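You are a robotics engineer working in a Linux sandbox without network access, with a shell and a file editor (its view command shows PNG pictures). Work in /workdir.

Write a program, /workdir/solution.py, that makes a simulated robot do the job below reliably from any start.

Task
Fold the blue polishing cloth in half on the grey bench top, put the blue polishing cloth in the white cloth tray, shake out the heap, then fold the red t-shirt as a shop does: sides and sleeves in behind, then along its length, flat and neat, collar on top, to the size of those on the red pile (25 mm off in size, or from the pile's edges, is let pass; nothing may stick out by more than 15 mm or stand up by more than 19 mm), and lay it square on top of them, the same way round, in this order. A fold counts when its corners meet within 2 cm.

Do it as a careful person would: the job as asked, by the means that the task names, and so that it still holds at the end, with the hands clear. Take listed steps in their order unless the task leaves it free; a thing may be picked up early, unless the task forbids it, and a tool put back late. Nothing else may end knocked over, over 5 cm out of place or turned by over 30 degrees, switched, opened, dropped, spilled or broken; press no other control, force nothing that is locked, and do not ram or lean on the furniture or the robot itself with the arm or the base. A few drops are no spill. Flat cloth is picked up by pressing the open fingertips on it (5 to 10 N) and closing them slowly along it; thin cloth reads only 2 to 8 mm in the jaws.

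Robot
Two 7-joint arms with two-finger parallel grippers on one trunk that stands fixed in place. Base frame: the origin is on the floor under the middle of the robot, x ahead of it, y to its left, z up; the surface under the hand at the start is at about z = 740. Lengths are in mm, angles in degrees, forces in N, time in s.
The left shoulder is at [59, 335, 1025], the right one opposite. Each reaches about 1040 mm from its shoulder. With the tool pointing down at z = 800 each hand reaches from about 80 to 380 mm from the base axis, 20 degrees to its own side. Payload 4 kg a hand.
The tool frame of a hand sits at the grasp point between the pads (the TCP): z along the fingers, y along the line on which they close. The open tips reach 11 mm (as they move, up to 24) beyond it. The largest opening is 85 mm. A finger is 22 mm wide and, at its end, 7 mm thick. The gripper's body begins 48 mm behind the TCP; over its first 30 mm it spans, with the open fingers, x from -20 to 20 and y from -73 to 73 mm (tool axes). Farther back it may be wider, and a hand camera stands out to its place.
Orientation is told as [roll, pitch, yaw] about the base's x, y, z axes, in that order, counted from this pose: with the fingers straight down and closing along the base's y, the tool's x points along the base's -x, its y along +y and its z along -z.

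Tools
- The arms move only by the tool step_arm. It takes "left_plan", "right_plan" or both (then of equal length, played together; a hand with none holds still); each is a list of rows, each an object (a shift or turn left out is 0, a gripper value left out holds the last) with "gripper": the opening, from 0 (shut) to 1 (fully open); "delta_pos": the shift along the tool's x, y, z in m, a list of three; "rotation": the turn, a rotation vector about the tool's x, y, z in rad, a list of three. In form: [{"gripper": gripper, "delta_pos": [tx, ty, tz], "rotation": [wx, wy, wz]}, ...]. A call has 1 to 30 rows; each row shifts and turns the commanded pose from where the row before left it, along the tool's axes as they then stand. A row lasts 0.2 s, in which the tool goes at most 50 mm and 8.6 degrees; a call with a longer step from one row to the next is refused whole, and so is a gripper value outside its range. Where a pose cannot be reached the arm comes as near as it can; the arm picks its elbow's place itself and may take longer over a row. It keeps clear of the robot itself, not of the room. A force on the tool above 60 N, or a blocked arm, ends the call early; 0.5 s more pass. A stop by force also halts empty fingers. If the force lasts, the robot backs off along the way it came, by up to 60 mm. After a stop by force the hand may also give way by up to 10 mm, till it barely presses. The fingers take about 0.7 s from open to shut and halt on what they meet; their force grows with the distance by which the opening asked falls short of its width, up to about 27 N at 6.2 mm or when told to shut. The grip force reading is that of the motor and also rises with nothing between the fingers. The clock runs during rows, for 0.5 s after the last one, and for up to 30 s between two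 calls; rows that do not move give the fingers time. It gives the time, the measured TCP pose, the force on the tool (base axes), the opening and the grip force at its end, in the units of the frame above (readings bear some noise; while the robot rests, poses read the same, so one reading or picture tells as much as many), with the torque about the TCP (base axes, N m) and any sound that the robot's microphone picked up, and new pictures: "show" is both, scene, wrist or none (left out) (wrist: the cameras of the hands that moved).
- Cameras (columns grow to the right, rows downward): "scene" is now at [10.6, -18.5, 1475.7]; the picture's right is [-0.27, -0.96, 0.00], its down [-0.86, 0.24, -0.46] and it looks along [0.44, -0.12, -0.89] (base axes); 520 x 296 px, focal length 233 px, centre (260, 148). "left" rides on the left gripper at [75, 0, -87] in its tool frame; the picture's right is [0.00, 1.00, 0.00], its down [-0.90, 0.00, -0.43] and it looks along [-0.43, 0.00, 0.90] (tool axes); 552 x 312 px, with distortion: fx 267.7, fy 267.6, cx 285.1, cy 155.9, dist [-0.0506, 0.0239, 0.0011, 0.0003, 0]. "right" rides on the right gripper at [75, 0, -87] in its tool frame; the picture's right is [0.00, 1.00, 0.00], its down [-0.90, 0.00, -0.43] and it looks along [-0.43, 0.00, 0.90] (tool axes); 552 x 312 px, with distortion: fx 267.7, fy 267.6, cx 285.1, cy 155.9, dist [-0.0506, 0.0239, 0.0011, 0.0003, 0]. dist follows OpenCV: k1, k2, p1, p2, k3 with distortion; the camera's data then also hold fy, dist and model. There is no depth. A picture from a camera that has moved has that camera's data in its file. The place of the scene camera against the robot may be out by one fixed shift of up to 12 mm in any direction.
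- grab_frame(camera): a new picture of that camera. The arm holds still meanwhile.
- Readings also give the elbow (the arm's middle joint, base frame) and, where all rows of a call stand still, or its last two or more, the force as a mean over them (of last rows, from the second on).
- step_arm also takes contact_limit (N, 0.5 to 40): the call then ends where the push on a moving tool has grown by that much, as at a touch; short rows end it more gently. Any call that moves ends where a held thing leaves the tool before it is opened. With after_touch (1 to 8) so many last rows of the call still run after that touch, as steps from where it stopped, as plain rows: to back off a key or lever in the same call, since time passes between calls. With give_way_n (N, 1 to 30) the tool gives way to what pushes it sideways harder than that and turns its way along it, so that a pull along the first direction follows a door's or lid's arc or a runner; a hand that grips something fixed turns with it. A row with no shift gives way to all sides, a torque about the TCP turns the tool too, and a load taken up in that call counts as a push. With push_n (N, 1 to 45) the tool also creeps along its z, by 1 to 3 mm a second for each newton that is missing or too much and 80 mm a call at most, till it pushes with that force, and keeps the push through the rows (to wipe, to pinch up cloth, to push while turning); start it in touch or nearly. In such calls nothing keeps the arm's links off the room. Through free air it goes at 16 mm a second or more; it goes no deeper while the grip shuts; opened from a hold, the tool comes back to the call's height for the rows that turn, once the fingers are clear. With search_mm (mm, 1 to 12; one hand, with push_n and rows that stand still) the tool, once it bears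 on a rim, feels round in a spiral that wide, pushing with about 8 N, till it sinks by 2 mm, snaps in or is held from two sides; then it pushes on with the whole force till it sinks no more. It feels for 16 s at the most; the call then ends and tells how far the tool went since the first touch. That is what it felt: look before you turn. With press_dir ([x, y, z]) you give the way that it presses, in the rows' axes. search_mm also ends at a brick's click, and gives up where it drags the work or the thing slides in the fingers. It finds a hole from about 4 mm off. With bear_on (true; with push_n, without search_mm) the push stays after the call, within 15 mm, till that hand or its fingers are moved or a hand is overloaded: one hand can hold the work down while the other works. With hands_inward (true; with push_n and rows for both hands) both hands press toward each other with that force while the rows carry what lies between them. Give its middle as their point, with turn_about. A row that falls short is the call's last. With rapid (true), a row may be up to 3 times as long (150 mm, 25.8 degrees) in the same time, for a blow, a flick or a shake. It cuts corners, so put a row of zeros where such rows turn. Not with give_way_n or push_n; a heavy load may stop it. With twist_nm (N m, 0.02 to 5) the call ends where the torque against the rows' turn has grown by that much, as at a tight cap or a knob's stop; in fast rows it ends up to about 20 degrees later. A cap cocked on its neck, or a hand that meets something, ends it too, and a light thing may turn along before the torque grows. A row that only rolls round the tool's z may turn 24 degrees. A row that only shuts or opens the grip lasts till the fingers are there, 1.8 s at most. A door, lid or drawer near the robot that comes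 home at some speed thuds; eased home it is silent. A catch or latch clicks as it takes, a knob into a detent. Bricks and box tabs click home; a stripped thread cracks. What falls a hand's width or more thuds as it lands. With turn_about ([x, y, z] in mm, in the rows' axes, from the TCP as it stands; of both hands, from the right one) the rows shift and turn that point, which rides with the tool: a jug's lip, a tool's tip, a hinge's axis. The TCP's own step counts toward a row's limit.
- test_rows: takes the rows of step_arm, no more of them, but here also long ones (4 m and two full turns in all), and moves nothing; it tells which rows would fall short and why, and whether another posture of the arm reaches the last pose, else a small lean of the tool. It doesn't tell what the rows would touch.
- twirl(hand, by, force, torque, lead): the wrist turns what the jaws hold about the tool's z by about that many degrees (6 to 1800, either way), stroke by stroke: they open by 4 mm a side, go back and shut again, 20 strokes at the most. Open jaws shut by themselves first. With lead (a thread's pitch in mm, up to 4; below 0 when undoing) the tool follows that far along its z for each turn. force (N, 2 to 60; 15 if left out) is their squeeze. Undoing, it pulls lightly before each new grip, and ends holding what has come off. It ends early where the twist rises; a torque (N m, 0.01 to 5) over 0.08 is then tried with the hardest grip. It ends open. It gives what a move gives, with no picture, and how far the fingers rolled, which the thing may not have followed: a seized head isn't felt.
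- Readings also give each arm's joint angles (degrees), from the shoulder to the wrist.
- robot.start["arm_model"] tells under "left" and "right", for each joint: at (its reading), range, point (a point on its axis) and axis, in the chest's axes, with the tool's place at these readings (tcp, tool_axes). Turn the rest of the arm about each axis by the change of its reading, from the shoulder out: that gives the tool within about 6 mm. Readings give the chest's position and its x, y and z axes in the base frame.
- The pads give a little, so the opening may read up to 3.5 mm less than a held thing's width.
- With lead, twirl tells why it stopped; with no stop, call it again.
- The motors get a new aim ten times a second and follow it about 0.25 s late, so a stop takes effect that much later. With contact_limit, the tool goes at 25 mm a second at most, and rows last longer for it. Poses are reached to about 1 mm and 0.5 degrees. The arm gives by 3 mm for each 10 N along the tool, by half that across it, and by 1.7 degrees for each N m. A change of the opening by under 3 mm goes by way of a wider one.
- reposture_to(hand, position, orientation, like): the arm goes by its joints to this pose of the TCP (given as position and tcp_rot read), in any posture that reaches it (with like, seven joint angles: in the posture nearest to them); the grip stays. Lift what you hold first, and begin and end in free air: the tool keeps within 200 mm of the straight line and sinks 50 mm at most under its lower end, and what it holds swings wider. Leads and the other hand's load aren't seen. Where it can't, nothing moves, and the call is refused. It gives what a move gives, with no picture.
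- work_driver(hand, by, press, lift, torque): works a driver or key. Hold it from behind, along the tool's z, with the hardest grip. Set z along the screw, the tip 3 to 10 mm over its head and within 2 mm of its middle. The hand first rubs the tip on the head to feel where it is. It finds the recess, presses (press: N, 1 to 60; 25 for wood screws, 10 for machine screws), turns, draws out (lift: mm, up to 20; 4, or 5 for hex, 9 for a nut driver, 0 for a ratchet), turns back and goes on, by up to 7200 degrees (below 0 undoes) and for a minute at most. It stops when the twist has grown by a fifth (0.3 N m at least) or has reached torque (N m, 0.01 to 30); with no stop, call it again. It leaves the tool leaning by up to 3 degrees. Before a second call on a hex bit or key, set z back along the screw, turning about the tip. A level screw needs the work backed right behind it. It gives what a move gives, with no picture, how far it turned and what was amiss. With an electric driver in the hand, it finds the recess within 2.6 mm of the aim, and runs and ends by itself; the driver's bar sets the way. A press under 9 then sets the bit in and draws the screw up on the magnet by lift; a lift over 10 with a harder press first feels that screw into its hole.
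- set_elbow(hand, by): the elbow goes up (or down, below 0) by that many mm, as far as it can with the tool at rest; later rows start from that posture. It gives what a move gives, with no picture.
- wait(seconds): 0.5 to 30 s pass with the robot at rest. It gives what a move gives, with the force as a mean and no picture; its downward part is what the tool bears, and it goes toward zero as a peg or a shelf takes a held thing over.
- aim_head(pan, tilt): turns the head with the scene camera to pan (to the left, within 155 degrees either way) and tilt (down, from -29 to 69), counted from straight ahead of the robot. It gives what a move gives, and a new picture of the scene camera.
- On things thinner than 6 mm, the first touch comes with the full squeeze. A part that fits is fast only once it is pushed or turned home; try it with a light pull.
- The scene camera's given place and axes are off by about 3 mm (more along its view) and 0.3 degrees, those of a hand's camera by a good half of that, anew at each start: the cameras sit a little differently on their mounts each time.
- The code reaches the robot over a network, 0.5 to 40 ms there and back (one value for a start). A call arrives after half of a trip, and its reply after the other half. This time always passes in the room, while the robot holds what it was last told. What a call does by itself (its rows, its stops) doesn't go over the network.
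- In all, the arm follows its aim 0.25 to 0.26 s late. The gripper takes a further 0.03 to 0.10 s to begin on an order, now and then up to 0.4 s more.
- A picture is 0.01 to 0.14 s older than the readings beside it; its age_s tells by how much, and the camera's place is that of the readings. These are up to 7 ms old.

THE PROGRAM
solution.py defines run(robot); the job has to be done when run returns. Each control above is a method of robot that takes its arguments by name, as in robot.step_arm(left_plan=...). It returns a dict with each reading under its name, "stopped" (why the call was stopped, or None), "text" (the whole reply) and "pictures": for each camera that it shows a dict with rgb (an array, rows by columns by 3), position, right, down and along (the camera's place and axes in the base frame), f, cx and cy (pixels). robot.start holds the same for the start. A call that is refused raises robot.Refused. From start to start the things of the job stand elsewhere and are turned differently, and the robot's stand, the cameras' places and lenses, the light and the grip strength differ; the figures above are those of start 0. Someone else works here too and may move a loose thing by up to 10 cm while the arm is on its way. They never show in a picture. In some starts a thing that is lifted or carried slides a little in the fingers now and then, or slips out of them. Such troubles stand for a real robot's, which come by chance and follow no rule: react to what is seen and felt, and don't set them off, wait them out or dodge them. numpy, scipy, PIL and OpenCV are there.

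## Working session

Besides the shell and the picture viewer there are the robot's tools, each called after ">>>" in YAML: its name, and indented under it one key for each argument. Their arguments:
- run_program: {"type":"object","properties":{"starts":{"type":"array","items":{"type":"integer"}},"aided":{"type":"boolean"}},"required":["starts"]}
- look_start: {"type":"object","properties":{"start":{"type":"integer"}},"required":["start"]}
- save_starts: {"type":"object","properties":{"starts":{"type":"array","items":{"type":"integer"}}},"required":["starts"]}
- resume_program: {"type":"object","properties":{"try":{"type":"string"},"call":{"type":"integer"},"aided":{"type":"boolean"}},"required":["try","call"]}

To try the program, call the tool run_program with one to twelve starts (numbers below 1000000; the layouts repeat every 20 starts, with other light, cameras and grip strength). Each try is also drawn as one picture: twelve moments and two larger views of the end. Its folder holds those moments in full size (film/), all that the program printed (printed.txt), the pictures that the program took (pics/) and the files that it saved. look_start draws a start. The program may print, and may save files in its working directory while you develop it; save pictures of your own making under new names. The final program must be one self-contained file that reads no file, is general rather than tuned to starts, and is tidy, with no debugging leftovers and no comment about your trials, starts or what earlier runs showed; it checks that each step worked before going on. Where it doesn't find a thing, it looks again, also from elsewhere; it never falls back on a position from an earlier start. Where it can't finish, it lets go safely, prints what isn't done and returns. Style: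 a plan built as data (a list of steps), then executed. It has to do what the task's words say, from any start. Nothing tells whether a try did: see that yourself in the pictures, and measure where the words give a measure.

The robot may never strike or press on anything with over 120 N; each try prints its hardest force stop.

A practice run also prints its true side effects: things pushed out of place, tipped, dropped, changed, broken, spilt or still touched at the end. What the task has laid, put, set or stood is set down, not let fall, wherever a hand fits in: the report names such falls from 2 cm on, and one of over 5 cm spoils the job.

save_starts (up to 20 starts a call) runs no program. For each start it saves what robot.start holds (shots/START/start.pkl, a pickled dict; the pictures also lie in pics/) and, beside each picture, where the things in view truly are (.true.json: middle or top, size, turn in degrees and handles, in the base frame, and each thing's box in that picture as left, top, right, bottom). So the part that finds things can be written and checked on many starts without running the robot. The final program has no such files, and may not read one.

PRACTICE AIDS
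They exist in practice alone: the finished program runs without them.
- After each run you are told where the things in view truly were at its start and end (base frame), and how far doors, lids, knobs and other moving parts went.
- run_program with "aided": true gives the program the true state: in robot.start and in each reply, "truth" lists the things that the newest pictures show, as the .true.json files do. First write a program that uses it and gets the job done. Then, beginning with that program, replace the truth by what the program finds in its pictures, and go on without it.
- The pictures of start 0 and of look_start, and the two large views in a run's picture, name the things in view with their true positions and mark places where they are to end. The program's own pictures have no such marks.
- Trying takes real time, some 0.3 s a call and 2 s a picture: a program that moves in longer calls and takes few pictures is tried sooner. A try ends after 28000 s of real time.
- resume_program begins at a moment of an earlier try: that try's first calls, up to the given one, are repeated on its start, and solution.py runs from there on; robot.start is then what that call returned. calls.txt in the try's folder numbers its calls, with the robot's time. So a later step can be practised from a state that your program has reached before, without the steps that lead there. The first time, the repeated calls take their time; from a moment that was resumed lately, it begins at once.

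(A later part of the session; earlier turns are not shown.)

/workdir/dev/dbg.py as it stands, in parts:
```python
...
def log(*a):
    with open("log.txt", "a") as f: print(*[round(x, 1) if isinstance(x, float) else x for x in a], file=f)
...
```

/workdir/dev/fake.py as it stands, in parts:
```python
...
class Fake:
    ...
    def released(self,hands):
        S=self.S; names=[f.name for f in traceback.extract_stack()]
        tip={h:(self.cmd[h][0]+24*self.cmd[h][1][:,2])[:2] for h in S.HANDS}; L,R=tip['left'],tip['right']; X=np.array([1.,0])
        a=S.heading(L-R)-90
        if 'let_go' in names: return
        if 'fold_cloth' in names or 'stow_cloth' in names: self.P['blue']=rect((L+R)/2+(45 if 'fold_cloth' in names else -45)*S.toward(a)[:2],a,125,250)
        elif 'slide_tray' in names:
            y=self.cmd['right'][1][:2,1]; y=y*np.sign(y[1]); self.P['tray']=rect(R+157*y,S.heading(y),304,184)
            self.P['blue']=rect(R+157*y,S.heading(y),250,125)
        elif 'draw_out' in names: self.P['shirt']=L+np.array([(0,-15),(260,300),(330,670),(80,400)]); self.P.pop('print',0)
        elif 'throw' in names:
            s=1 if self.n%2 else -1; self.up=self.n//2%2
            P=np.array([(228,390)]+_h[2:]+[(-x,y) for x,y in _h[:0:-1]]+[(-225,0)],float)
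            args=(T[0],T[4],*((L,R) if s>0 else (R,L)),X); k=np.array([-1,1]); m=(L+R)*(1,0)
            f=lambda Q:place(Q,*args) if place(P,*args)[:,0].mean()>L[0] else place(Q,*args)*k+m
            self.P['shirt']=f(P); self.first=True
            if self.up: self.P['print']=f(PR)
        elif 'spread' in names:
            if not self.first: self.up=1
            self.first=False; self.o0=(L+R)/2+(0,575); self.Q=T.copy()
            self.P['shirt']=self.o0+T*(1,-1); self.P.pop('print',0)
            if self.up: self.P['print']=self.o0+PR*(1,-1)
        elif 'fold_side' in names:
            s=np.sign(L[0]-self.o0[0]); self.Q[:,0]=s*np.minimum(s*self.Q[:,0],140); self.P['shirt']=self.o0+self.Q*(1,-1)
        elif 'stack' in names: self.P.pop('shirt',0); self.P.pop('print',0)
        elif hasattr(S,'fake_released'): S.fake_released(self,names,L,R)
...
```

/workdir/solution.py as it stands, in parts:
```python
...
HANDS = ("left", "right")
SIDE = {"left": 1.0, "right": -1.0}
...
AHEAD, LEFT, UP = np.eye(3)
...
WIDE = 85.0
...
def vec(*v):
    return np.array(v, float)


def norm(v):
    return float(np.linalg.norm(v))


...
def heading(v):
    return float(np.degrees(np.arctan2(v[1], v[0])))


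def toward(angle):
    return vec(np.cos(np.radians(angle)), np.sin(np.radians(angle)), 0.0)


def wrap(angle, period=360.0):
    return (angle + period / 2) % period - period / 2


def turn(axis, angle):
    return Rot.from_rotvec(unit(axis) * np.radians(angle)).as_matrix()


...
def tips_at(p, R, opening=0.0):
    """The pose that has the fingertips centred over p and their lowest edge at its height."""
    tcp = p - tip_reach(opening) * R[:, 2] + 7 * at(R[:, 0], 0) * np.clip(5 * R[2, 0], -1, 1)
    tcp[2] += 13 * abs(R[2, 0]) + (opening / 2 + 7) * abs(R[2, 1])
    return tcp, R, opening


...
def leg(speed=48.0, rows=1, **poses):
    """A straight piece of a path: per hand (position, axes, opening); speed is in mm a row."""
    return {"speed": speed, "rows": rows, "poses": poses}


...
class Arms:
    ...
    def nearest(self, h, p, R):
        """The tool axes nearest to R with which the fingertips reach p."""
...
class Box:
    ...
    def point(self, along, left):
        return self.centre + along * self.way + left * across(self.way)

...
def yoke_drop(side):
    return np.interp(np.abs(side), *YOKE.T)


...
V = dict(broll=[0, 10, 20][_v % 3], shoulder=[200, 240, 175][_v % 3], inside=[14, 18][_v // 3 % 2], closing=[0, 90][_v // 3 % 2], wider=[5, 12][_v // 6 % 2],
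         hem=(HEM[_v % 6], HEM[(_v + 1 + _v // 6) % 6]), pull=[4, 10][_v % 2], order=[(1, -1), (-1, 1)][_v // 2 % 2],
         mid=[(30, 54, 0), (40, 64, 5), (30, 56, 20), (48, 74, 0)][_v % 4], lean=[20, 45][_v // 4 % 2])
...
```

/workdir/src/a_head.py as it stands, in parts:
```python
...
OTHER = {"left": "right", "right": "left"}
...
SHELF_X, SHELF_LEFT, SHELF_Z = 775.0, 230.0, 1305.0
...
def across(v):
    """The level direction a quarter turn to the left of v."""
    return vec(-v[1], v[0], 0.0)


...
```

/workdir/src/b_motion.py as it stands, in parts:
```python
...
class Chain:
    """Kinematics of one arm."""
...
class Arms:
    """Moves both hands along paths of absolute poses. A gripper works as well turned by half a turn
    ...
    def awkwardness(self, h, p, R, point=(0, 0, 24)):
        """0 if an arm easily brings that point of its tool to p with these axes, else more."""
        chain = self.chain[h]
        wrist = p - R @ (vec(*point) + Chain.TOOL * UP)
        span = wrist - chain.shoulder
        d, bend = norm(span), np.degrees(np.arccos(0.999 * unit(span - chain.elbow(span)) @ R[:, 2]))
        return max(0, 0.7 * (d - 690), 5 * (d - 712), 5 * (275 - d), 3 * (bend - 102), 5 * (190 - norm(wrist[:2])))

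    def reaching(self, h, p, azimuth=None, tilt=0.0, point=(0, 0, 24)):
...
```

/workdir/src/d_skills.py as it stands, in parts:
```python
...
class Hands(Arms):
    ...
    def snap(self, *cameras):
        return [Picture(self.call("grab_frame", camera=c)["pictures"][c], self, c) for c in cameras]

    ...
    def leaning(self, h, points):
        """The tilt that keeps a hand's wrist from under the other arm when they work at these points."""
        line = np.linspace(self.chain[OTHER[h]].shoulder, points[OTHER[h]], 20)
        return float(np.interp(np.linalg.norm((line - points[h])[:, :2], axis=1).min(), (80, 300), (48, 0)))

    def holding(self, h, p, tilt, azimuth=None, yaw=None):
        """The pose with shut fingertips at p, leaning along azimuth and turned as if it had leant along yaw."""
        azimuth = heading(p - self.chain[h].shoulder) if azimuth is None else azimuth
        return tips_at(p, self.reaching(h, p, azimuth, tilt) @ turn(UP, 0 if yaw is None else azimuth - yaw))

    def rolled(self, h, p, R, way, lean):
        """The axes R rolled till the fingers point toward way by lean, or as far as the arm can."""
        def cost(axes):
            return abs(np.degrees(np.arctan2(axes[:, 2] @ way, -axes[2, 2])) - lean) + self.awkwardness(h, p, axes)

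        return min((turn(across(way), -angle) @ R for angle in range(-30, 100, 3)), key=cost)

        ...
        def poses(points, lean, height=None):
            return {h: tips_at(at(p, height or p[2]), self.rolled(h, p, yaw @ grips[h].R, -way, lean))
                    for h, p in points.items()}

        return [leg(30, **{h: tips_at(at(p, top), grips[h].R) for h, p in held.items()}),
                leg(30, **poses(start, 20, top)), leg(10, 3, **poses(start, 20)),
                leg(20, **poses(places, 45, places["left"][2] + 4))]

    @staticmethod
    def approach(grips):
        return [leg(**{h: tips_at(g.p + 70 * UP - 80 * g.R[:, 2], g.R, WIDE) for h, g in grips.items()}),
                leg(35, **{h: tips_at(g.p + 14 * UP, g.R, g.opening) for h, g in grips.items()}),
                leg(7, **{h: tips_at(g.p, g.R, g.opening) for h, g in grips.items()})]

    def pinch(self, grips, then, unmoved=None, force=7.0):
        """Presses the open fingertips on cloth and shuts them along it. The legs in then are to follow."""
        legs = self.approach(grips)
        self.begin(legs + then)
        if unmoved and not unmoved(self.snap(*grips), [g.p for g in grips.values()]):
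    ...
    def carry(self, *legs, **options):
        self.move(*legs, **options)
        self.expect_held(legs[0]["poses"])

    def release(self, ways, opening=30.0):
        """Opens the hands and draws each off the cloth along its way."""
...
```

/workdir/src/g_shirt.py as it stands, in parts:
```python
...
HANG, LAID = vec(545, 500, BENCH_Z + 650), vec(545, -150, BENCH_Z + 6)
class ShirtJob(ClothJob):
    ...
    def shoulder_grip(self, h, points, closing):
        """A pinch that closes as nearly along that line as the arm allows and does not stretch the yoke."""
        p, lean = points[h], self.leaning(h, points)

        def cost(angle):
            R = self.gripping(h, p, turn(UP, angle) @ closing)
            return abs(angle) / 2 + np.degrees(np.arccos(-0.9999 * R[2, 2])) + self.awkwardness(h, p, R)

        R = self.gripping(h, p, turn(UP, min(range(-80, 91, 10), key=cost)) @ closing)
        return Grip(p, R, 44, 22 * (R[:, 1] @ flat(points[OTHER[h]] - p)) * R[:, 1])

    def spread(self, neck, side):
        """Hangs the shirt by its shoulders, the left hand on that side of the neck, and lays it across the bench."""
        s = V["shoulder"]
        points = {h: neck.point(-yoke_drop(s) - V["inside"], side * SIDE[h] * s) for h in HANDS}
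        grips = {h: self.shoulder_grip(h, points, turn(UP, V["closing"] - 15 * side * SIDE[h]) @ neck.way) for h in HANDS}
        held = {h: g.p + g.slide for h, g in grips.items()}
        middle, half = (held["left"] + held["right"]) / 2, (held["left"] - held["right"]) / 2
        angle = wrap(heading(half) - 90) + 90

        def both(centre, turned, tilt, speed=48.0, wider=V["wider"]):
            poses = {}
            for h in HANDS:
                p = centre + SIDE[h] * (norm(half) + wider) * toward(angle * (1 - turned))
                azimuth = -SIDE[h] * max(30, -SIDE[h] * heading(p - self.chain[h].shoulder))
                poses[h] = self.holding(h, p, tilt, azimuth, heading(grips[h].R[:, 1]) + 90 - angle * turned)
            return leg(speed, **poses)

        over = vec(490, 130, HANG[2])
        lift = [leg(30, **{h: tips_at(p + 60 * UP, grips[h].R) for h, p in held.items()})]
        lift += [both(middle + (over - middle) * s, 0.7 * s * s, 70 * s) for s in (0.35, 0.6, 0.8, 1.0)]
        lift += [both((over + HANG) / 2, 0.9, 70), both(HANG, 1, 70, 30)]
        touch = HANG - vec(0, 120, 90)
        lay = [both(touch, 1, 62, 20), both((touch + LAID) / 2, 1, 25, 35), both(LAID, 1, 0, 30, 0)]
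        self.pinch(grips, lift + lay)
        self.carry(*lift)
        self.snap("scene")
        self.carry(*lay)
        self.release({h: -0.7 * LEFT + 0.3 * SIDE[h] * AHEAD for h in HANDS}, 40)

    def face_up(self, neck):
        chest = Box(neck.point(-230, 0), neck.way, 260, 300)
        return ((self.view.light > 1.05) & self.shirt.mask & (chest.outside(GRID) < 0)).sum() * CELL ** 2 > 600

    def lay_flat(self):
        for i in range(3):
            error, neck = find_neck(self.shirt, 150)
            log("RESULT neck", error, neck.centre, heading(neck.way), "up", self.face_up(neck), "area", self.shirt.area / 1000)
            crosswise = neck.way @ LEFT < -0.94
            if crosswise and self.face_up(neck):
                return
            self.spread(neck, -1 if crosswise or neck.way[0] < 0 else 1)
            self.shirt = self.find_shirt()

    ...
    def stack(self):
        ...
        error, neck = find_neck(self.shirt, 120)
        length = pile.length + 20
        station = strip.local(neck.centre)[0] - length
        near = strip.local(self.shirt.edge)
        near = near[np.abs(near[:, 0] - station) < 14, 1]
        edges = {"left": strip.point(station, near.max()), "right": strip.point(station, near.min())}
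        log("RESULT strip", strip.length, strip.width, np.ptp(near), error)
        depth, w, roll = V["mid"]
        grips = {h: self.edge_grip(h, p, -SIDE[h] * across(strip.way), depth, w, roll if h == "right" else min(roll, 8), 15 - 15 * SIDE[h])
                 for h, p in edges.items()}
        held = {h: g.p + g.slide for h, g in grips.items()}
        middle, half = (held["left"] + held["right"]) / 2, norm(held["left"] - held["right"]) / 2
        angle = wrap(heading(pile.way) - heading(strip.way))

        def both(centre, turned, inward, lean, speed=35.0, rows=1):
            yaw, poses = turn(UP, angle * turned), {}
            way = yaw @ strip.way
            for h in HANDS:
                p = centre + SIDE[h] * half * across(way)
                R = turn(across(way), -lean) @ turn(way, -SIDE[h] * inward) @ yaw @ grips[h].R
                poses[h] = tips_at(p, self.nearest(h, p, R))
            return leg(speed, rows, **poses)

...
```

```bash
cd /workdir && python - <<'E'
def sub(f,a,b,n=1):
    s=open(f).read(); assert a in s,(f,a); open(f,'w').write(s.replace(a,b,n))
sub('src/d_skills.py','''    @staticmethod
    def approach(grips):
        return [leg(**{h: tips_at(g.p + 70 * UP - 80 * g.R[:, 2], g.R, WIDE) for h, g in grips.items()}),''','''    def approach(self, grips):
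        above = {h: g.p + 80 * UP - 60 * g.R[:, 2] for h, g in grips.items()}
        return [leg(**{h: tips_at(p, self.nearest(h, p, grips[h].R), WIDE) for h, p in above.items()}),''')
s=open('src/g_shirt.py').read()
i=s.index('    def spread('); j=s.index('    def face_up')
s=s[:i]+'''    def spread(self, neck, side, line):
        """Hangs the shirt by its shoulders, the left hand on that side of the neck, turns the line from the
        right hand to the left one to that heading, and lays the shirt across the bench, collar to the right."""
        s = V["shoulder"]
        points = {h: neck.point(-yoke_drop(s) - V["inside"], side * SIDE[h] * s) for h in HANDS}
        grips = {h: self.shoulder_grip(h, points, turn(UP, V["closing"] + 15 * side * SIDE[h]) @ neck.way) for h in HANDS}
        held = {h: g.p + g.slide for h, g in grips.items()}
        middle, half = (held["left"] + held["right"]) / 2, (held["left"] - held["right"]) / 2
        angle = wrap(heading(half) - 90) + 90 - line

        def both(centre, turned, tilt, speed=48.0, wider=V["wider"]):
            poses = {}
            tips = {h: centre + SIDE[h] * (norm(half) + wider) * toward(line + angle * (1 - turned)) for h in HANDS}
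            for h, p in tips.items():
                azimuth = -SIDE[h] * max(30, -SIDE[h] * heading(p - self.chain[h].shoulder))
                yaw = heading(grips[h].R[:, 1]) + 90 - angle * turned
                poses[h] = self.holding(h, p, max(tilt, self.leaning(h, tips)), azimuth, yaw)
            return leg(speed, **poses)

        over = vec(490, 130, HANG[2])
        hang, touch = (HANG - vec(45, 240, 0), HANG - vec(45, 270, 270)) if line else (HANG, HANG - vec(0, 120, 90))
        lift = [leg(30, **{h: tips_at(p + 60 * UP, grips[h].R) for h, p in held.items()})]
        lift += [both(middle + (over - middle) * s, 0.7 * s * s, 70 * s) for s in (0.35, 0.6, 0.8, 1.0)]
        lift += [both((over + hang) / 2, 0.9, 70), both(hang, 1, 70, 30)]
        lay = [both(touch, 1, 62, 20), both((touch + LAID) / 2, 1, 25, 35), both(LAID, 1, 0, 30, 0)]
        self.pinch(grips, lift + lay)
        self.carry(*lift)
        self.snap("scene")
        self.carry(*lay)
        self.release({h: -0.7 * LEFT + 0.3 * SIDE[h] * toward(line) for h in HANDS}, 40)

'''+s[j:]
s=s.replace('''            self.spread(neck, -1 if crosswise or neck.way[0] < 0 else 1)
''','''            side = 1 if neck.way[0] > -0.3 else -1
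            self.spread(neck, side, 0 if self.face_up(neck) == (side > 0) else 180)
''').replace("p, lean = points[h], self.leaning(h, points)","p = points[h]")
open('src/g_shirt.py','w').write(s)
sub('dev/fake.py',"            if not self.first: self.up=1\n","            if L[0]<R[0]: self.up=1-self.up\n")
sub('dev/dbg.py','c > 25','c > 45')
E
cat > dev/dry.sh <<'E'
#!/bin/bash
# usage: dry.sh exp starts...
cd /workdir; e=$1; shift
cat src/*.py dev/dbg.py dev/$e.py > solution.py
printf '%s\n' "$@" | OMP_NUM_THREADS=1 xargs -P2 -I{} sh -c 'python dev/fake.py {} 2>&1 | tail -8'
for n in "$@"; do echo "== $n: $(grep '^\[' /tmp/fake_start$n/log.txt | tail -1 | cut -c1-22) repost $(grep -c reposture /tmp/fake_start$n/log.txt)"; grep -v '! FAST 1[3-6]' /tmp/fake_start$n/log.txt | grep -B1 -E '! |FAILED|plan cost|NOTHING' | grep -v '^--' | sed 's/ F\[[^]]*\]//g; s/ o[0-9.]* / /g; s/ [0-9]*s t=[0-9.]*//' | cut -c1-170 | head -${LINES_MAX:-14}; done
E
dev/dry.sh e7 0 1 2 3 4 5 6 7 8 9 10 11
```

```text
== 0: [153 17s t=281.8] stac repost 9
[93] pinch/begin 1 | l [515,390,891] j[20,34,42,99,-27,58,67] | r [759,55,887] j[24,61,10,43,-37,57,60]
   plan cost 66.3
== 1: [160 17s t=305.7] stac repost 11
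[98] pinch/begin 1 | l [767,100,892] j[33,61,29,40,-9,69,126] | r [470,-255,891] j[20,25,13,106,-7,50,31]
   plan cost 158.2
[110] overview/begin 1 | l [492,465,1172] j[-22,25,31,66,-46,110,113] | r [492,-315,1172] j[-20,12,5,81,-38,90,96]
   plan cost 101.9
== 2: [157 17s t=307.5] stac repost 9
== 3: [155 17s t=291.7] stac repost 9
[85] throw/carry 5 | l [728,468,1133] j[-12,18,-1,100,19,0,-18] | r [727,-322,1133] j[1,16,1,102,34,-1,-34] 
    ! FAST 22
== 4: [158 18s t=304.8] stac repost 11
[98] pinch/begin 1 | l [469,403,891] j[22,30,47,107,-27,54,-18] | r [760,28,891] j[35,61,25,41,-25,60,8]
   plan cost 111.1
== 5: [158 18s t=311.8] stac repost 10
[96] pinch/begin 1 | l [753,46,892] j[8,80,-102,36,98,92,162] | r [533,-224,891] j[28,34,24,93,-16,57,-55]
   plan cost 54.2
== 6: [157 17s t=311.3] stac repost 10
[142] pinch/begin 1 | l [694,107,891] j[1,74,-84,40,73,96,47] | r [390,78,901] j[33,25,-17,121,-22,0,-109]
   plan cost 72.7
[150] stack/carry 26 | l [330,-502,823] j[70,76,-37,53,113,52,-137] | r [384,-743,826] j[-72,73,-40,42,16,102,90] 
    ! GAP -18
[152] stack/release 13 | l [323,-463,990] j[66,59,-43,62,102,57,-127] | r [388,-778,989] j[-70,52,-23,43,-1,102,95] 
    ! MISS right 12 
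    ! GAP -22
== 7: [156 17s t=298.4] stac repost 10
[141] pinch/begin 1 | l [677,106,891] j[2,73,-84,44,74,98,44] | r [421,77,888] j[48,33,20,105,-59,43,-79]
   plan cost 116.5
[149] stack/carry 26 | l [316,-519,823] j[74,81,-43,40,110,57,-132] | r [389,-714,826] j[-53,59,13,60,-24,91,109] 
    ! GAP -37
[151] stack/release 11 | l [304,-481,990] j[71,64,-48,51,102,65,-124] | r [399,-750,990] j[-55,49,14,46,-25,105,102] 
    ! GAP -63
== 8: [158 17s t=305.5] stac repost 11
[96] pinch/begin 1 | l [538,377,891] j[20,36,41,94,-26,60,64] | r [750,80,887] j[26,61,10,43,-36,56,58]
   plan cost 47.6
[151] stack/carry 26 | l [301,-506,825] j[71,71,-28,42,60,41,-111] | r [338,-750,823] j[-70,71,-44,46,32,106,62] 
    ! GAP 18
[153] stack/release 16 | l [296,-467,992] j[68,56,-33,45,55,53,-103] | r [342,-784,988] j[-58,48,0,46,1,103,81] 
    ! MISS right 8 
    ! GAP 18 
== 9: [151 17s t=276.3] stac repost 6
[90] pinch/begin 18 | l [762,72,893] j[27,61,28,38,-28,71,16] | r [510,-236,891] j[26,30,21,98,-13,54,-55]
   plan cost 96.5
== 10: [155 17s t=288.7] stac repost 8
[150] stack/release 13 | l [264,-412,993] j[49,52,-57,77,85,42,-123] | r [268,-737,989] j[-68,43,-6,60,-1,104,87] 
    ! MISS right 4 
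== 11: [153 17s t=284.6] stac repost 7
[87] throw/carry 5 | l [728,468,1133] j[-13,18,-1,100,20,0,-19] | r [727,-322,1133] j[1,16,1,102,35,-1,-35] 
    ! FAST 22
```

```bash
cd /workdir && python - <<'E'
def sub(f,a,b,n=1):
    s=open(f).read(); assert a in s,(f,a); open(f,'w').write(s.replace(a,b,n))
sub('src/b_motion.py','''        return max(0, 0.7 * (d - 690), 5 * (d - 712), 5 * (275 - d), 3 * (bend - 102), 5 * (190 - norm(wrist[:2])))
''','''        room = min(norm(wrist[:2]), norm((wrist - self.chain[OTHER[h]].shoulder)[:2]))
        return max(0, 0.7 * (d - 690), 5 * (d - 712), 5 * (275 - d), 3 * (bend - 102), 5 * (190 - room))
''')
open('dev/dbg.py','a').write('''
_choose0 = Arms.choose
def _choose(self, legs, halves=Arms.HALVES):
    cost, ways = _choose0(self, legs, halves)
    if cost > 45:
        a, b = ways["left"][3], ways["right"][3]
        g = (np.linalg.norm(a[:, :, None] - b[:, None], axis=-1) - Chain.RADII[:, None] - Chain.RADII).min((1, 2))
        sh = [((x - vec(SHELF_X, SHELF_LEFT, SHELF_Z)) * vec(1, -1, 1)).min(-1) + Chain.RADII for x in (a, b)]
        log("   plan cost parts", ways["left"][0], ways["right"][0], "gap", g.min(), g.argmin(), len(g), "shelf", *[(round(s.max()), s.max(1).argmax().item()) for s in sh])
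    return cost, ways
Arms.choose = _choose
''')
E
dev/dry.sh e7 0 1 4 6 7 9
```

```text
== 0: [153 17s t=281.8] stac repost 9
RESULT neck 1.0 [696. 281. 740.] 40.1 up False area 226.4
   plan cost parts 63.5 2.9 gap 196.1 39 44 shelf (-164, 5) (-79, 9)
[93] pinch/begin 1 | l [515,390,891] j[20,34,42,99,-27,58,67] | r [759,55,887] j[24,61,10,43,-37,57,60]
   plan cost 66.3
== 1: [160 18s t=303.6] stac repost 11
RESULT neck 0.9 [ 695. -131.  740.] -40.5 up False area 226.4
   plan cost parts 154.7 3.6 gap 207.3 46 47 shelf (-28, 8) (-32, 36)
[98] pinch/begin 1 | l [767,100,892] j[33,61,29,40,-9,69,126] | r [470,-255,891] j[20,25,13,106,-7,50,31]
   plan cost 158.2
[107] spread/release 9 | l [299,-155,942] j[-65,-52,-90,120,-98,59,31] | r [792,-172,935] j[10,57,-3,37,-1,71,155]
   plan cost parts 101.2 0.7 gap 107.9 0 12 shelf (-251, 11) (-25, 0)
[110] overview/begin 1 | l [492,465,1172] j[-22,25,31,66,-46,110,113] | r [492,-315,1172] j[-20,12,5,81,-38,90,96]
   plan cost 101.9
== 4: [158 18s t=304.8] stac repost 11
RESULT neck 1.0 [696. 281. 740.] 40.1 up False area 226.3
   plan cost parts 107.8 3.3 gap 203.6 42 44 shelf (-164, 3) (-44, 21)
[98] pinch/begin 1 | l [469,403,891] j[22,30,47,107,-27,54,-18] | r [760,28,891] j[35,61,25,41,-25,60,8]
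   plan cost 111.1
== 6: [157 18s t=310.2] stac repost 10
[152] stack/release 13 | l [332,-460,992] j[79,46,12,73,-34,6,-23] | r [388,-778,989] j[-70,52,-23,43,-1,102,95] 
    ! MISS right 12
== 7: [156 17s t=296.9] stac repost 10
RESULT strip 629.4 280.0 278.0 1.1
   plan cost parts 279.8 4.5 gap -72.3 41 42 shelf (-43, 10) (-34, 33)
[141] pinch/begin 1 | l [677,106,891] j[2,73,-84,44,74,98,44] | r [421,77,888] j[48,33,20,105,-59,43,-79]
   plan cost 463.9
[149] stack/carry 27 | l [312,-502,825] j[88,92,-51,2,106,69,-107] | r [389,-714,826] j[-53,59,13,60,-24,91,109] 
    ! MISS left 32 
    ! GAP -72
[151] stack/release 15 | l [294,-459,982] j[95,91,-93,2,175,87,-110] | r [399,-749,989] j[-55,49,14,47,-25,105,102] 
    ! MISS left 59 
    ! GAP -88 
   plan cost parts 115.0 0.9 gap -50.3 0 12 shelf (-33, 7) (-239, 11)
[154] close_up/begin 1 | l [492,465,1172] j[-74,47,-91,64,15,95,66] | r [457,-575,1221] j[-23,13,21,61,-15,95,41]
   plan cost 236.7
== 9: [151 17s t=276.3] stac repost 6
RESULT neck 1.0 [ 695. -131.  740.] -40.5 up False area 226.5
   plan cost parts 92.0 4.5 gap 208.4 46 47 shelf (-56, 10) (-88, 37)
[90] pinch/begin 18 | l [762,72,893] j[27,61,28,38,-28,71,16] | r [510,-236,891] j[26,30,21,98,-13,54,-55]
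   plan cost 96.5
```

```bash
cd /workdir && python - <<'E'
def sub(f,a,b,n=1):
    s=open(f).read(); assert a in s,(f,a); open(f,'w').write(s.replace(a,b,n))
sub('src/g_shirt.py','''max(30, -SIDE[h] * heading''','''max(np.interp(p[0], (330, 650), (75, 30)), -SIDE[h] * heading''')
sub('src/g_shirt.py','''                R = turn(across(way), -lean) @ turn(way, -SIDE[h] * inward) @ yaw @ grips[h].R
                poses[h] = tips_at(p, self.nearest(h, p, R))
''','''                R = turn(way, -SIDE[h] * inward) @ yaw @ grips[h].R
                R = self.rolled(h, p, R, way, lean + np.degrees(np.arctan2(R[:, 2] @ way, -R[2, 2])))
                poses[h] = tips_at(p, self.nearest(h, p, R))
''')
sub('src/g_shirt.py','min(roll, 8), 15 - 15 * SIDE[h])','min(roll, 5), 20 - 8 * SIDE[h])')
sub('src/b_motion.py','5 * (190 - room))','5 * (190 - room),\n                   (170 - wrist[0]) * np.clip(-SIDE[h] * wrist[1] / 100, 0, 2))')
E
dev/dry.sh e7 0 1 2 3 4 5 6 7 8 9 10 11
```

```text
== 0: [155 16s t=284.0] stac repost 10
== 1: [164 17s t=322.5] stac repost 13
== 2: [159 16s t=323.8] stac repost 11
== 3: [153 17s t=284.9] stac repost 7
[85] throw/carry 5 | l [728,468,1133] j[-12,18,-1,100,19,0,-18] | r [727,-322,1133] j[1,16,1,102,34,-1,-34] 
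    ! FAST 22
== 4: [158 17s t=298.6] stac repost 11
== 5: [157 17s t=300.5] stac repost 9
== 6: [155 17s t=313.2] stac repost 10
[152] stack/release 13 | l [330,-464,991] j[70,52,-5,48,10,40,-94] | r [382,-779,987] j[-82,57,-39,45,-2,99,100] 
    ! MISS right 6
== 7: [158 17s t=312.4] stac repost 13
== 8: [154 17s t=285.3] stac repost 8
[151] stack/release 13 | l [294,-467,990] j[71,54,-8,43,7,48,-91] | r [342,-784,987] j[-61,48,-4,46,0,103,81] 
    ! MISS right 5
== 9: [152 17s t=274.0] stac repost 6
== 10: [153 17s t=283.1] stac repost 7
== 11: [155 17s t=302.4] stac repost 8
[87] throw/carry 5 | l [728,468,1133] j[-13,18,-1,100,20,0,-19] | r [727,-322,1133] j[1,16,1,102,35,-1,-35] 
    ! FAST 22
```

>>> run_program:
  starts: [0,1,2,3,4,5,6,7,8,9,10,11]
  aided: true

```text
start 0: the program crashed; ended at 407 s after 180 calls; force stops 0; side effects: sl tray was pushed out of place; picture: runs/009_start0/film.png
truly, at the start (base frame, mm): blue polishing cloth middle [722.0, 288.0, 741.0], its own corners [[594.0, 419.0, 742.0], [589.0, 169.0, 741.0], [842.0, 162.0, 741.0], [846.0, 412.0, 741.0]], 100% lying open; grey bench top top [598.0, -165.0, 740.0], turned -90.0 degrees; white cloth tray top [427.0, 221.0, 744.0], turned -101.0 degrees; red t-shirt middle [462.0, -133.0, 784.0], its own corners (two of the hem, then the upper outer ends) [[368.0, -140.0, 743.0], [472.0, -114.0, 742.0], [381.0, -258.0, 752.0], [393.0, -73.0, 741.0]], the middle of its top edge [571.0, -164.0, 744.0], 12% lying open; white cloth tray middle [427.0, 221.0, 752.0], turned -101.0 degrees
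truly, at the end (base frame, mm): blue polishing cloth middle [864.0, -566.0, 747.0], its own corners [[810.0, -428.0, 748.0], [784.0, -675.0, 745.0], [812.0, -690.0, 745.0], [821.0, -442.0, 745.0]], 55% lying open; grey bench top top [598.0, -165.0, 740.0], turned -90.0 degrees; white cloth tray top [856.0, -568.0, 744.0], turned -90.0 degrees; red t-shirt middle [524.0, 36.0, 753.0], its own corners (two of the hem, then the upper outer ends) [[570.0, 216.0, 752.0], [341.0, 188.0, 749.0], [263.0, -62.0, 744.0], [666.0, -153.0, 752.0]], the middle of its top edge [561.0, -188.0, 747.0], 53% lying open; folded red t-shirt middle [447.0, -571.0, 777.0], turned -101.0 degrees
Traceback (most recent call last):
  File "solution.py", line 1225, in run
    step()
    ~~~~^^
  File "solution.py", line 1092, in stack
    edges = {"left": strip.point(station, near.max()), "right": strip.point(station, near.min())}
                                          ~~~~~~~~^^
ValueError: zero-size array to reduction operation maximum which has no identity

start 1: the program ran to its end; ended at 480 s after 196 calls; force stops 0; side effects: sl tray was pushed out of place; picture: runs/009_start1/film.png
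truly, at the start (base frame, mm): blue polishing cloth middle [722.0, 288.0, 741.0], its own corners [[594.0, 419.0, 742.0], [589.0, 169.0, 741.0], [842.0, 162.0, 741.0], [846.0, 412.0, 741.0]], 100% lying open; white cloth tray top [368.0, 218.0, 744.0], turned -76.0 degrees; red t-shirt middle [462.0, -133.0, 784.0], its own corners (two of the hem, then the upper outer ends) [[368.0, -140.0, 743.0], [472.0, -114.0, 742.0], [381.0, -258.0, 752.0], [393.0, -73.0, 741.0]], the middle of its top edge [571.0, -164.0, 744.0], 12% lying open; white cloth tray middle [368.0, 218.0, 752.0], turned -76.0 degrees
truly, at the end (base frame, mm): blue polishing cloth middle [856.0, -575.0, 746.0], its own corners [[787.0, -450.0, 747.0], [799.0, -699.0, 745.0], [808.0, -700.0, 745.0], [793.0, -454.0, 745.0]], 54% lying open; grey bench top top [598.0, -165.0, 740.0], turned -90.0 degrees; white cloth tray top [860.0, -569.0, 744.0], turned -90.0 degrees; red t-shirt middle [585.0, 102.0, 756.0], its own corners (two of the hem, then the upper outer ends) [[687.0, 210.0, 765.0], [823.0, 349.0, 743.0], [666.0, 373.0, 756.0], [412.0, -262.0, 758.0]], the middle of its top edge [508.0, 96.0, 754.0], 34% lying open

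start 2: the program ran to its end; ended at 413 s after 184 calls; force stops 0; side effects: sl tray was pushed out of place; picture: runs/009_start2/film.png
truly, at the start (base frame, mm): blue polishing cloth middle [722.0, 288.0, 741.0], its own corners [[594.0, 419.0, 742.0], [589.0, 169.0, 741.0], [842.0, 162.0, 741.0], [846.0, 412.0, 741.0]], 100% lying open; grey bench top top [598.0, -165.0, 740.0], turned -90.0 degrees; white cloth tray top [421.0, 247.0, 744.0], turned -107.0 degrees; red t-shirt middle [477.0, -154.0, 794.0], its own corners (two of the hem, then the upper outer ends) [[560.0, -193.0, 742.0], [535.0, -175.0, 742.0], [566.0, -105.0, 766.0], [555.0, -113.0, 741.0]], the middle of its top edge [448.0, -144.0, 827.0], 10% lying open; white cloth tray middle [421.0, 247.0, 752.0], turned -107.0 degrees
truly, at the end (base frame, mm): blue polishing cloth middle [855.0, -584.0, 747.0], its own corners [[793.0, -454.0, 748.0], [788.0, -701.0, 745.0], [822.0, -699.0, 745.0], [800.0, -462.0, 745.0]], 52% lying open; grey bench top top [598.0, -165.0, 740.0], turned -90.0 degrees; white cloth tray top [860.0, -570.0, 744.0], turned -90.0 degrees; red t-shirt middle [512.0, -533.0, 801.0], its own corners (two of the hem, then the upper outer ends) [[652.0, -397.0, 758.0], [623.0, -659.0, 800.0], [620.0, -615.0, 808.0], [583.0, -489.0, 808.0]], the middle of its top edge [691.0, -550.0, 789.0], 31% lying open; folded red t-shirt middle [521.0, -539.0, 777.0], turned -101.0 degrees; folded red t-shirt middle [517.0, -533.0, 758.0], turned -104.0 degrees; shirt board middle [520.0, -537.0, 744.0], turned -102.0 degrees; spare white pickup middle [450.0, -1050.0, 969.0], turned -160.0 degrees

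start 3: the program ran to its end; ended at 467 s after 187 calls; force stops 0; side effects: sl tray was pushed out of place; picture: runs/009_start3/film.png
truly, at the start (base frame, mm): blue polishing cloth middle [722.0, 288.0, 741.0], its own corners [[594.0, 419.0, 742.0], [589.0, 170.0, 741.0], [842.0, 163.0, 741.0], [846.0, 412.0, 741.0]], 100% lying open; grey bench top top [598.0, -165.0, 740.0], turned -90.0 degrees; white cloth tray top [418.0, 247.0, 744.0], turned -80.0 degrees; red t-shirt middle [462.0, -132.0, 784.0], its own corners (two of the hem, then the upper outer ends) [[368.0, -140.0, 743.0], [472.0, -114.0, 742.0], [381.0, -258.0, 752.0], [393.0, -73.0, 741.0]], the middle of its top edge [571.0, -164.0, 744.0], 12% lying open; white cloth tray middle [418.0, 247.0, 752.0], turned -80.0 degrees
truly, at the end (base frame, mm): blue polishing cloth middle [875.0, -581.0, 748.0], its own corners [[792.0, -453.0, 745.0], [803.0, -701.0, 745.0], [869.0, -715.0, 745.0], [820.0, -470.0, 745.0]], 55% lying open; grey bench top top [598.0, -165.0, 740.0], turned -90.0 degrees; white cloth tray top [857.0, -572.0, 744.0], turned -90.0 degrees; red t-shirt middle [577.0, 93.0, 756.0], its own corners (two of the hem, then the upper outer ends) [[713.0, 388.0, 742.0], [585.0, 260.0, 790.0], [411.0, -274.0, 766.0], [762.0, 273.0, 760.0]], the middle of its top edge [534.0, 58.0, 771.0], 33% lying open

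start 4: the program ran to its end; ended at 381 s after 155 calls; force stops 0; side effects: sl tray was pushed out of place; picture: runs/009_start4/film.png
truly, at the start (base frame, mm): blue polishing cloth middle [722.0, 288.0, 741.0], its own corners [[594.0, 419.0, 742.0], [589.0, 169.0, 741.0], [842.0, 162.0, 741.0], [846.0, 412.0, 741.0]], 100% lying open; white cloth tray top [350.0, 286.0, 744.0], turned -81.0 degrees; red t-shirt middle [462.0, -157.0, 794.0], its own corners (two of the hem, then the upper outer ends) [[380.0, -118.0, 742.0], [405.0, -136.0, 742.0], [374.0, -205.0, 766.0], [385.0, -198.0, 741.0]], the middle of its top edge [492.0, -167.0, 827.0], 10% lying open; white cloth tray middle [350.0, 286.0, 752.0], turned -81.0 degrees
truly, at the end (base frame, mm): blue polishing cloth middle [856.0, -577.0, 746.0], its own corners [[790.0, -451.0, 748.0], [797.0, -701.0, 746.0], [803.0, -701.0, 745.0], [797.0, -454.0, 745.0]], 52% lying open; grey bench top top [598.0, -165.0, 740.0], turned -90.0 degrees; white cloth tray top [859.0, -569.0, 744.0], turned -90.0 degrees; red t-shirt middle [501.0, 71.0, 746.0], its own corners (two of the hem, then the upper outer ends) [[337.0, 467.0, 748.0], [601.0, 165.0, 742.0], [374.0, -310.0, 755.0], [702.0, 196.0, 741.0]], the middle of its top edge [674.0, -135.0, 742.0], 66% lying open; folded red t-shirt middle [507.0, -597.0, 777.0], turned -79.0 degrees; folded red t-shirt middle [500.0, -593.0, 758.0], turned -82.0 degrees; shirt board middle [505.0, -595.0, 744.0], turned -81.0 degrees

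start 5: the program ran to its end; ended at 401 s after 159 calls; force stops 0; side effects: sl tray was pushed out of place; picture: runs/009_start5/film.png
truly, at the start (base frame, mm): blue polishing cloth middle [722.0, 288.0, 741.0], its own corners [[594.0, 419.0, 742.0], [589.0, 169.0, 741.0], [842.0, 162.0, 741.0], [846.0, 412.0, 741.0]], 100% lying open; grey bench top top [598.0, -165.0, 740.0], turned -90.0 degrees; white cloth tray top [354.0, 212.0, 744.0], turned -93.0 degrees; red t-shirt middle [462.0, -133.0, 784.0], its own corners (two of the hem, then the upper outer ends) [[368.0, -140.0, 743.0], [472.0, -114.0, 742.0], [381.0, -258.0, 752.0], [393.0, -73.0, 741.0]], the middle of its top edge [571.0, -164.0, 744.0], 12% lying open; white cloth tray middle [354.0, 212.0, 752.0], turned -93.0 degrees
truly, at the end (base frame, mm): blue polishing cloth middle [862.0, -572.0, 747.0], its own corners [[791.0, -448.0, 748.0], [802.0, -694.0, 745.0], [838.0, -689.0, 745.0], [798.0, -456.0, 745.0]], 52% lying open; grey bench top top [598.0, -165.0, 740.0], turned -90.0 degrees; white cloth tray top [861.0, -566.0, 744.0], turned -90.0 degrees; red t-shirt middle [506.0, 32.0, 750.0], its own corners (two of the hem, then the upper outer ends) [[672.0, 200.0, 742.0], [284.0, 250.0, 745.0], [414.0, -53.0, 753.0], [678.0, -2.0, 777.0]], the middle of its top edge [545.0, -125.0, 761.0], 53% lying open

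start 6: the program ran to its end; ended at 496 s after 204 calls; force stops 0; side effects: sl tray was pushed out of place; picture: runs/009_start6/film.png
truly, at the start (base frame, mm): blue polishing cloth middle [722.0, 288.0, 741.0], its own corners [[594.0, 419.0, 742.0], [589.0, 169.0, 741.0], [842.0, 162.0, 741.0], [846.0, 412.0, 741.0]], 100% lying open; grey bench top top [598.0, -165.0, 740.0], turned -90.0 degrees; white cloth tray top [439.0, 267.0, 744.0], turned -94.0 degrees; red t-shirt middle [478.0, -178.0, 784.0], its own corners (two of the hem, then the upper outer ends) [[572.0, -170.0, 743.0], [468.0, -196.0, 742.0], [559.0, -53.0, 752.0], [547.0, -237.0, 741.0]], the middle of its top edge [369.0, -146.0, 744.0], 12% lying open; white cloth tray middle [439.0, 267.0, 752.0], turned -94.0 degrees
truly, at the end (base frame, mm): blue polishing cloth middle [860.0, -581.0, 747.0], its own corners [[793.0, -450.0, 746.0], [795.0, -700.0, 745.0], [822.0, -711.0, 745.0], [802.0, -462.0, 745.0]], 53% lying open; grey bench top top [598.0, -165.0, 740.0], turned -90.0 degrees; white cloth tray top [862.0, -566.0, 744.0], turned -90.0 degrees; red t-shirt middle [540.0, 3.0, 758.0], its own corners (two of the hem, then the upper outer ends) [[523.0, 33.0, 741.0], [435.0, -250.0, 758.0], [411.0, -289.0, 754.0], [715.0, 282.0, 742.0]], the middle of its top edge [525.0, 0.0, 742.0], 31% lying open

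start 7: the program crashed; ended at 430 s after 203 calls; force stops 0; side effects: sl tray was pushed out of place; picture: runs/009_start7/film.png
truly, at the start (base frame, mm): blue polishing cloth middle [722.0, 288.0, 741.0], its own corners [[594.0, 419.0, 742.0], [589.0, 169.0, 741.0], [842.0, 162.0, 741.0], [846.0, 412.0, 741.0]], 100% lying open; grey bench top top [598.0, -165.0, 740.0], turned -90.0 degrees; white cloth tray top [414.0, 218.0, 744.0], turned -70.0 degrees; red t-shirt middle [478.0, -178.0, 784.0], its own corners (two of the hem, then the upper outer ends) [[572.0, -170.0, 743.0], [468.0, -196.0, 742.0], [559.0, -53.0, 752.0], [547.0, -237.0, 741.0]], the middle of its top edge [369.0, -146.0, 744.0], 12% lying open; white cloth tray middle [414.0, 218.0, 752.0], turned -70.0 degrees
truly, at the end (base frame, mm): blue polishing cloth middle [866.0, -586.0, 747.0], its own corners [[809.0, -455.0, 748.0], [794.0, -702.0, 745.0], [826.0, -696.0, 745.0], [816.0, -466.0, 745.0]], 52% lying open; grey bench top top [598.0, -165.0, 740.0], turned -90.0 degrees; white cloth tray top [861.0, -570.0, 744.0], turned -90.0 degrees; red t-shirt middle [532.0, 63.0, 753.0], its own corners (two of the hem, then the upper outer ends) [[647.0, 419.0, 745.0], [458.0, 400.0, 742.0], [593.0, -111.0, 741.0], [502.0, -114.0, 759.0]], the middle of its top edge [527.0, -246.0, 742.0], 45% lying open; folded red t-shirt middle [480.0, -545.0, 777.0], turned -111.0 degrees
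Traceback (most recent call last):
  File "solution.py", line 1225, in run
    step()
    ~~~~^^
  File "solution.py", line 1092, in stack
    edges = {"left": strip.point(station, near.max()), "right": strip.point(station, near.min())}
                                          ~~~~~~~~^^
ValueError: zero-size array to reduction operation maximum which has no identity

start 8: the program ran to its end; ended at 479 s after 199 calls; force stops 0; side effects: sl tray was pushed out of place; picture: runs/009_start8/film.png
truly, at the start (base frame, mm): blue polishing cloth middle [722.0, 288.0, 741.0], its own corners [[594.0, 419.0, 742.0], [589.0, 170.0, 741.0], [842.0, 163.0, 741.0], [846.0, 412.0, 741.0]], 100% lying open; grey bench top top [598.0, -165.0, 740.0], turned -90.0 degrees; white cloth tray top [349.0, 229.0, 744.0], turned -94.0 degrees; red t-shirt middle [478.0, -153.0, 794.0], its own corners (two of the hem, then the upper outer ends) [[560.0, -192.0, 742.0], [535.0, -175.0, 742.0], [566.0, -105.0, 766.0], [555.0, -112.0, 741.0]], the middle of its top edge [448.0, -144.0, 827.0], 10% lying open; white cloth tray middle [349.0, 229.0, 752.0], turned -94.0 degrees
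truly, at the end (base frame, mm): blue polishing cloth middle [852.0, -577.0, 747.0], its own corners [[788.0, -450.0, 747.0], [787.0, -696.0, 745.0], [820.0, -691.0, 745.0], [794.0, -460.0, 745.0]], 52% lying open; grey bench top top [598.0, -165.0, 740.0], turned -90.0 degrees; white cloth tray top [853.0, -572.0, 744.0], turned -90.0 degrees; red t-shirt middle [575.0, 91.0, 757.0], its own corners (two of the hem, then the upper outer ends) [[614.0, 244.0, 762.0], [644.0, 386.0, 742.0], [770.0, 263.0, 751.0], [417.0, -277.0, 755.0]], the middle of its top edge [617.0, 31.0, 743.0], 40% lying open

start 9: the program ran to its end; ended at 513 s after 205 calls; force stops 0; side effects: sl tray was pushed out of place; picture: runs/009_start9/film.png
truly, at the start (base frame, mm): blue polishing cloth middle [722.0, 288.0, 741.0], its own corners [[594.0, 419.0, 742.0], [589.0, 169.0, 741.0], [842.0, 162.0, 741.0], [846.0, 412.0, 741.0]], 100% lying open; grey bench top top [598.0, -165.0, 740.0], turned -90.0 degrees; white cloth tray top [411.0, 205.0, 744.0], turned -113.0 degrees; red t-shirt middle [462.0, -133.0, 784.0], its own corners (two of the hem, then the upper outer ends) [[368.0, -140.0, 743.0], [472.0, -114.0, 742.0], [381.0, -258.0, 752.0], [393.0, -73.0, 741.0]], the middle of its top edge [571.0, -164.0, 744.0], 12% lying open; white cloth tray middle [411.0, 205.0, 752.0], turned -113.0 degrees
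truly, at the end (base frame, mm): blue polishing cloth middle [872.0, -571.0, 747.0], its own corners [[813.0, -434.0, 746.0], [794.0, -682.0, 745.0], [832.0, -700.0, 745.0], [822.0, -451.0, 745.0]], 53% lying open; grey bench top top [598.0, -165.0, 740.0], turned -90.0 degrees; white cloth tray top [869.0, -568.0, 744.0], turned -90.0 degrees; red t-shirt middle [585.0, 80.0, 754.0], its own corners (two of the hem, then the upper outer ends) [[620.0, 196.0, 756.0], [816.0, 215.0, 742.0], [617.0, 251.0, 741.0], [421.0, -250.0, 758.0]], the middle of its top edge [492.0, 114.0, 770.0], 36% lying open

start 10: the program crashed; ended at 435 s after 199 calls; force stops 0; side effects: sl tray was pushed out of place; picture: runs/009_start10/film.png
truly, at the start (base frame, mm): blue polishing cloth middle [722.0, 288.0, 741.0], its own corners [[594.0, 419.0, 742.0], [589.0, 169.0, 741.0], [842.0, 162.0, 741.0], [846.0, 412.0, 741.0]], 100% lying open; white cloth tray top [400.0, 196.0, 744.0], turned -70.0 degrees; red t-shirt middle [462.0, -157.0, 794.0], its own corners (two of the hem, then the upper outer ends) [[380.0, -118.0, 742.0], [405.0, -136.0, 742.0], [374.0, -205.0, 766.0], [385.0, -198.0, 741.0]], the middle of its top edge [492.0, -167.0, 827.0], 10% lying open; white cloth tray middle [400.0, 196.0, 752.0], turned -70.0 degrees
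truly, at the end (base frame, mm): blue polishing cloth middle [868.0, -584.0, 747.0], its own corners [[809.0, -448.0, 747.0], [799.0, -697.0, 745.0], [824.0, -713.0, 745.0], [814.0, -465.0, 745.0]], 55% lying open; grey bench top top [598.0, -165.0, 740.0], turned -90.0 degrees; white cloth tray top [862.0, -568.0, 744.0], turned -90.0 degrees; red t-shirt middle [505.0, 96.0, 761.0], its own corners (two of the hem, then the upper outer ends) [[655.0, 118.0, 742.0], [258.0, 185.0, 754.0], [261.0, 120.0, 765.0], [823.0, -17.0, 741.0]], the middle of its top edge [530.0, 103.0, 763.0], 30% lying open; folded red t-shirt middle [442.0, -589.0, 777.0], turned -102.0 degrees
Traceback (most recent call last):
  File "solution.py", line 1225, in run
    step()
    ~~~~^^
  File "solution.py", line 1092, in stack
    edges = {"left": strip.point(station, near.max()), "right": strip.point(station, near.min())}
                                          ~~~~~~~~^^
ValueError: zero-size array to reduction operation maximum which has no identity

start 11: the program ran to its end; ended at 442 s after 178 calls; force stops 0; side effects: sl tray was pushed out of place; picture: runs/009_start11/film.png
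truly, at the start (base frame, mm): blue polishing cloth middle [722.0, 288.0, 741.0], its own corners [[594.0, 419.0, 742.0], [589.0, 169.0, 741.0], [842.0, 162.0, 741.0], [846.0, 412.0, 741.0]], 100% lying open; white cloth tray top [369.0, 262.0, 744.0], turned -89.0 degrees; red t-shirt middle [462.0, -133.0, 784.0], its own corners (two of the hem, then the upper outer ends) [[368.0, -140.0, 743.0], [472.0, -114.0, 742.0], [381.0, -258.0, 752.0], [393.0, -73.0, 741.0]], the middle of its top edge [571.0, -164.0, 744.0], 12% lying open; white cloth tray middle [369.0, 262.0, 752.0], turned -89.0 degrees
truly, at the end (base frame, mm): blue polishing cloth middle [855.0, -574.0, 747.0], its own corners [[786.0, -449.0, 747.0], [794.0, -696.0, 745.0], [825.0, -689.0, 745.0], [794.0, -458.0, 745.0]], 54% lying open; grey bench top top [598.0, -165.0, 740.0], turned -90.0 degrees; white cloth tray top [859.0, -568.0, 744.0], turned -90.0 degrees; red t-shirt middle [494.0, 34.0, 751.0], its own corners (two of the hem, then the upper outer ends) [[599.0, 226.0, 745.0], [315.0, 183.0, 742.0], [389.0, -33.0, 765.0], [714.0, -4.0, 757.0]], the middle of its top edge [531.0, -171.0, 752.0], 54% lying open
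```

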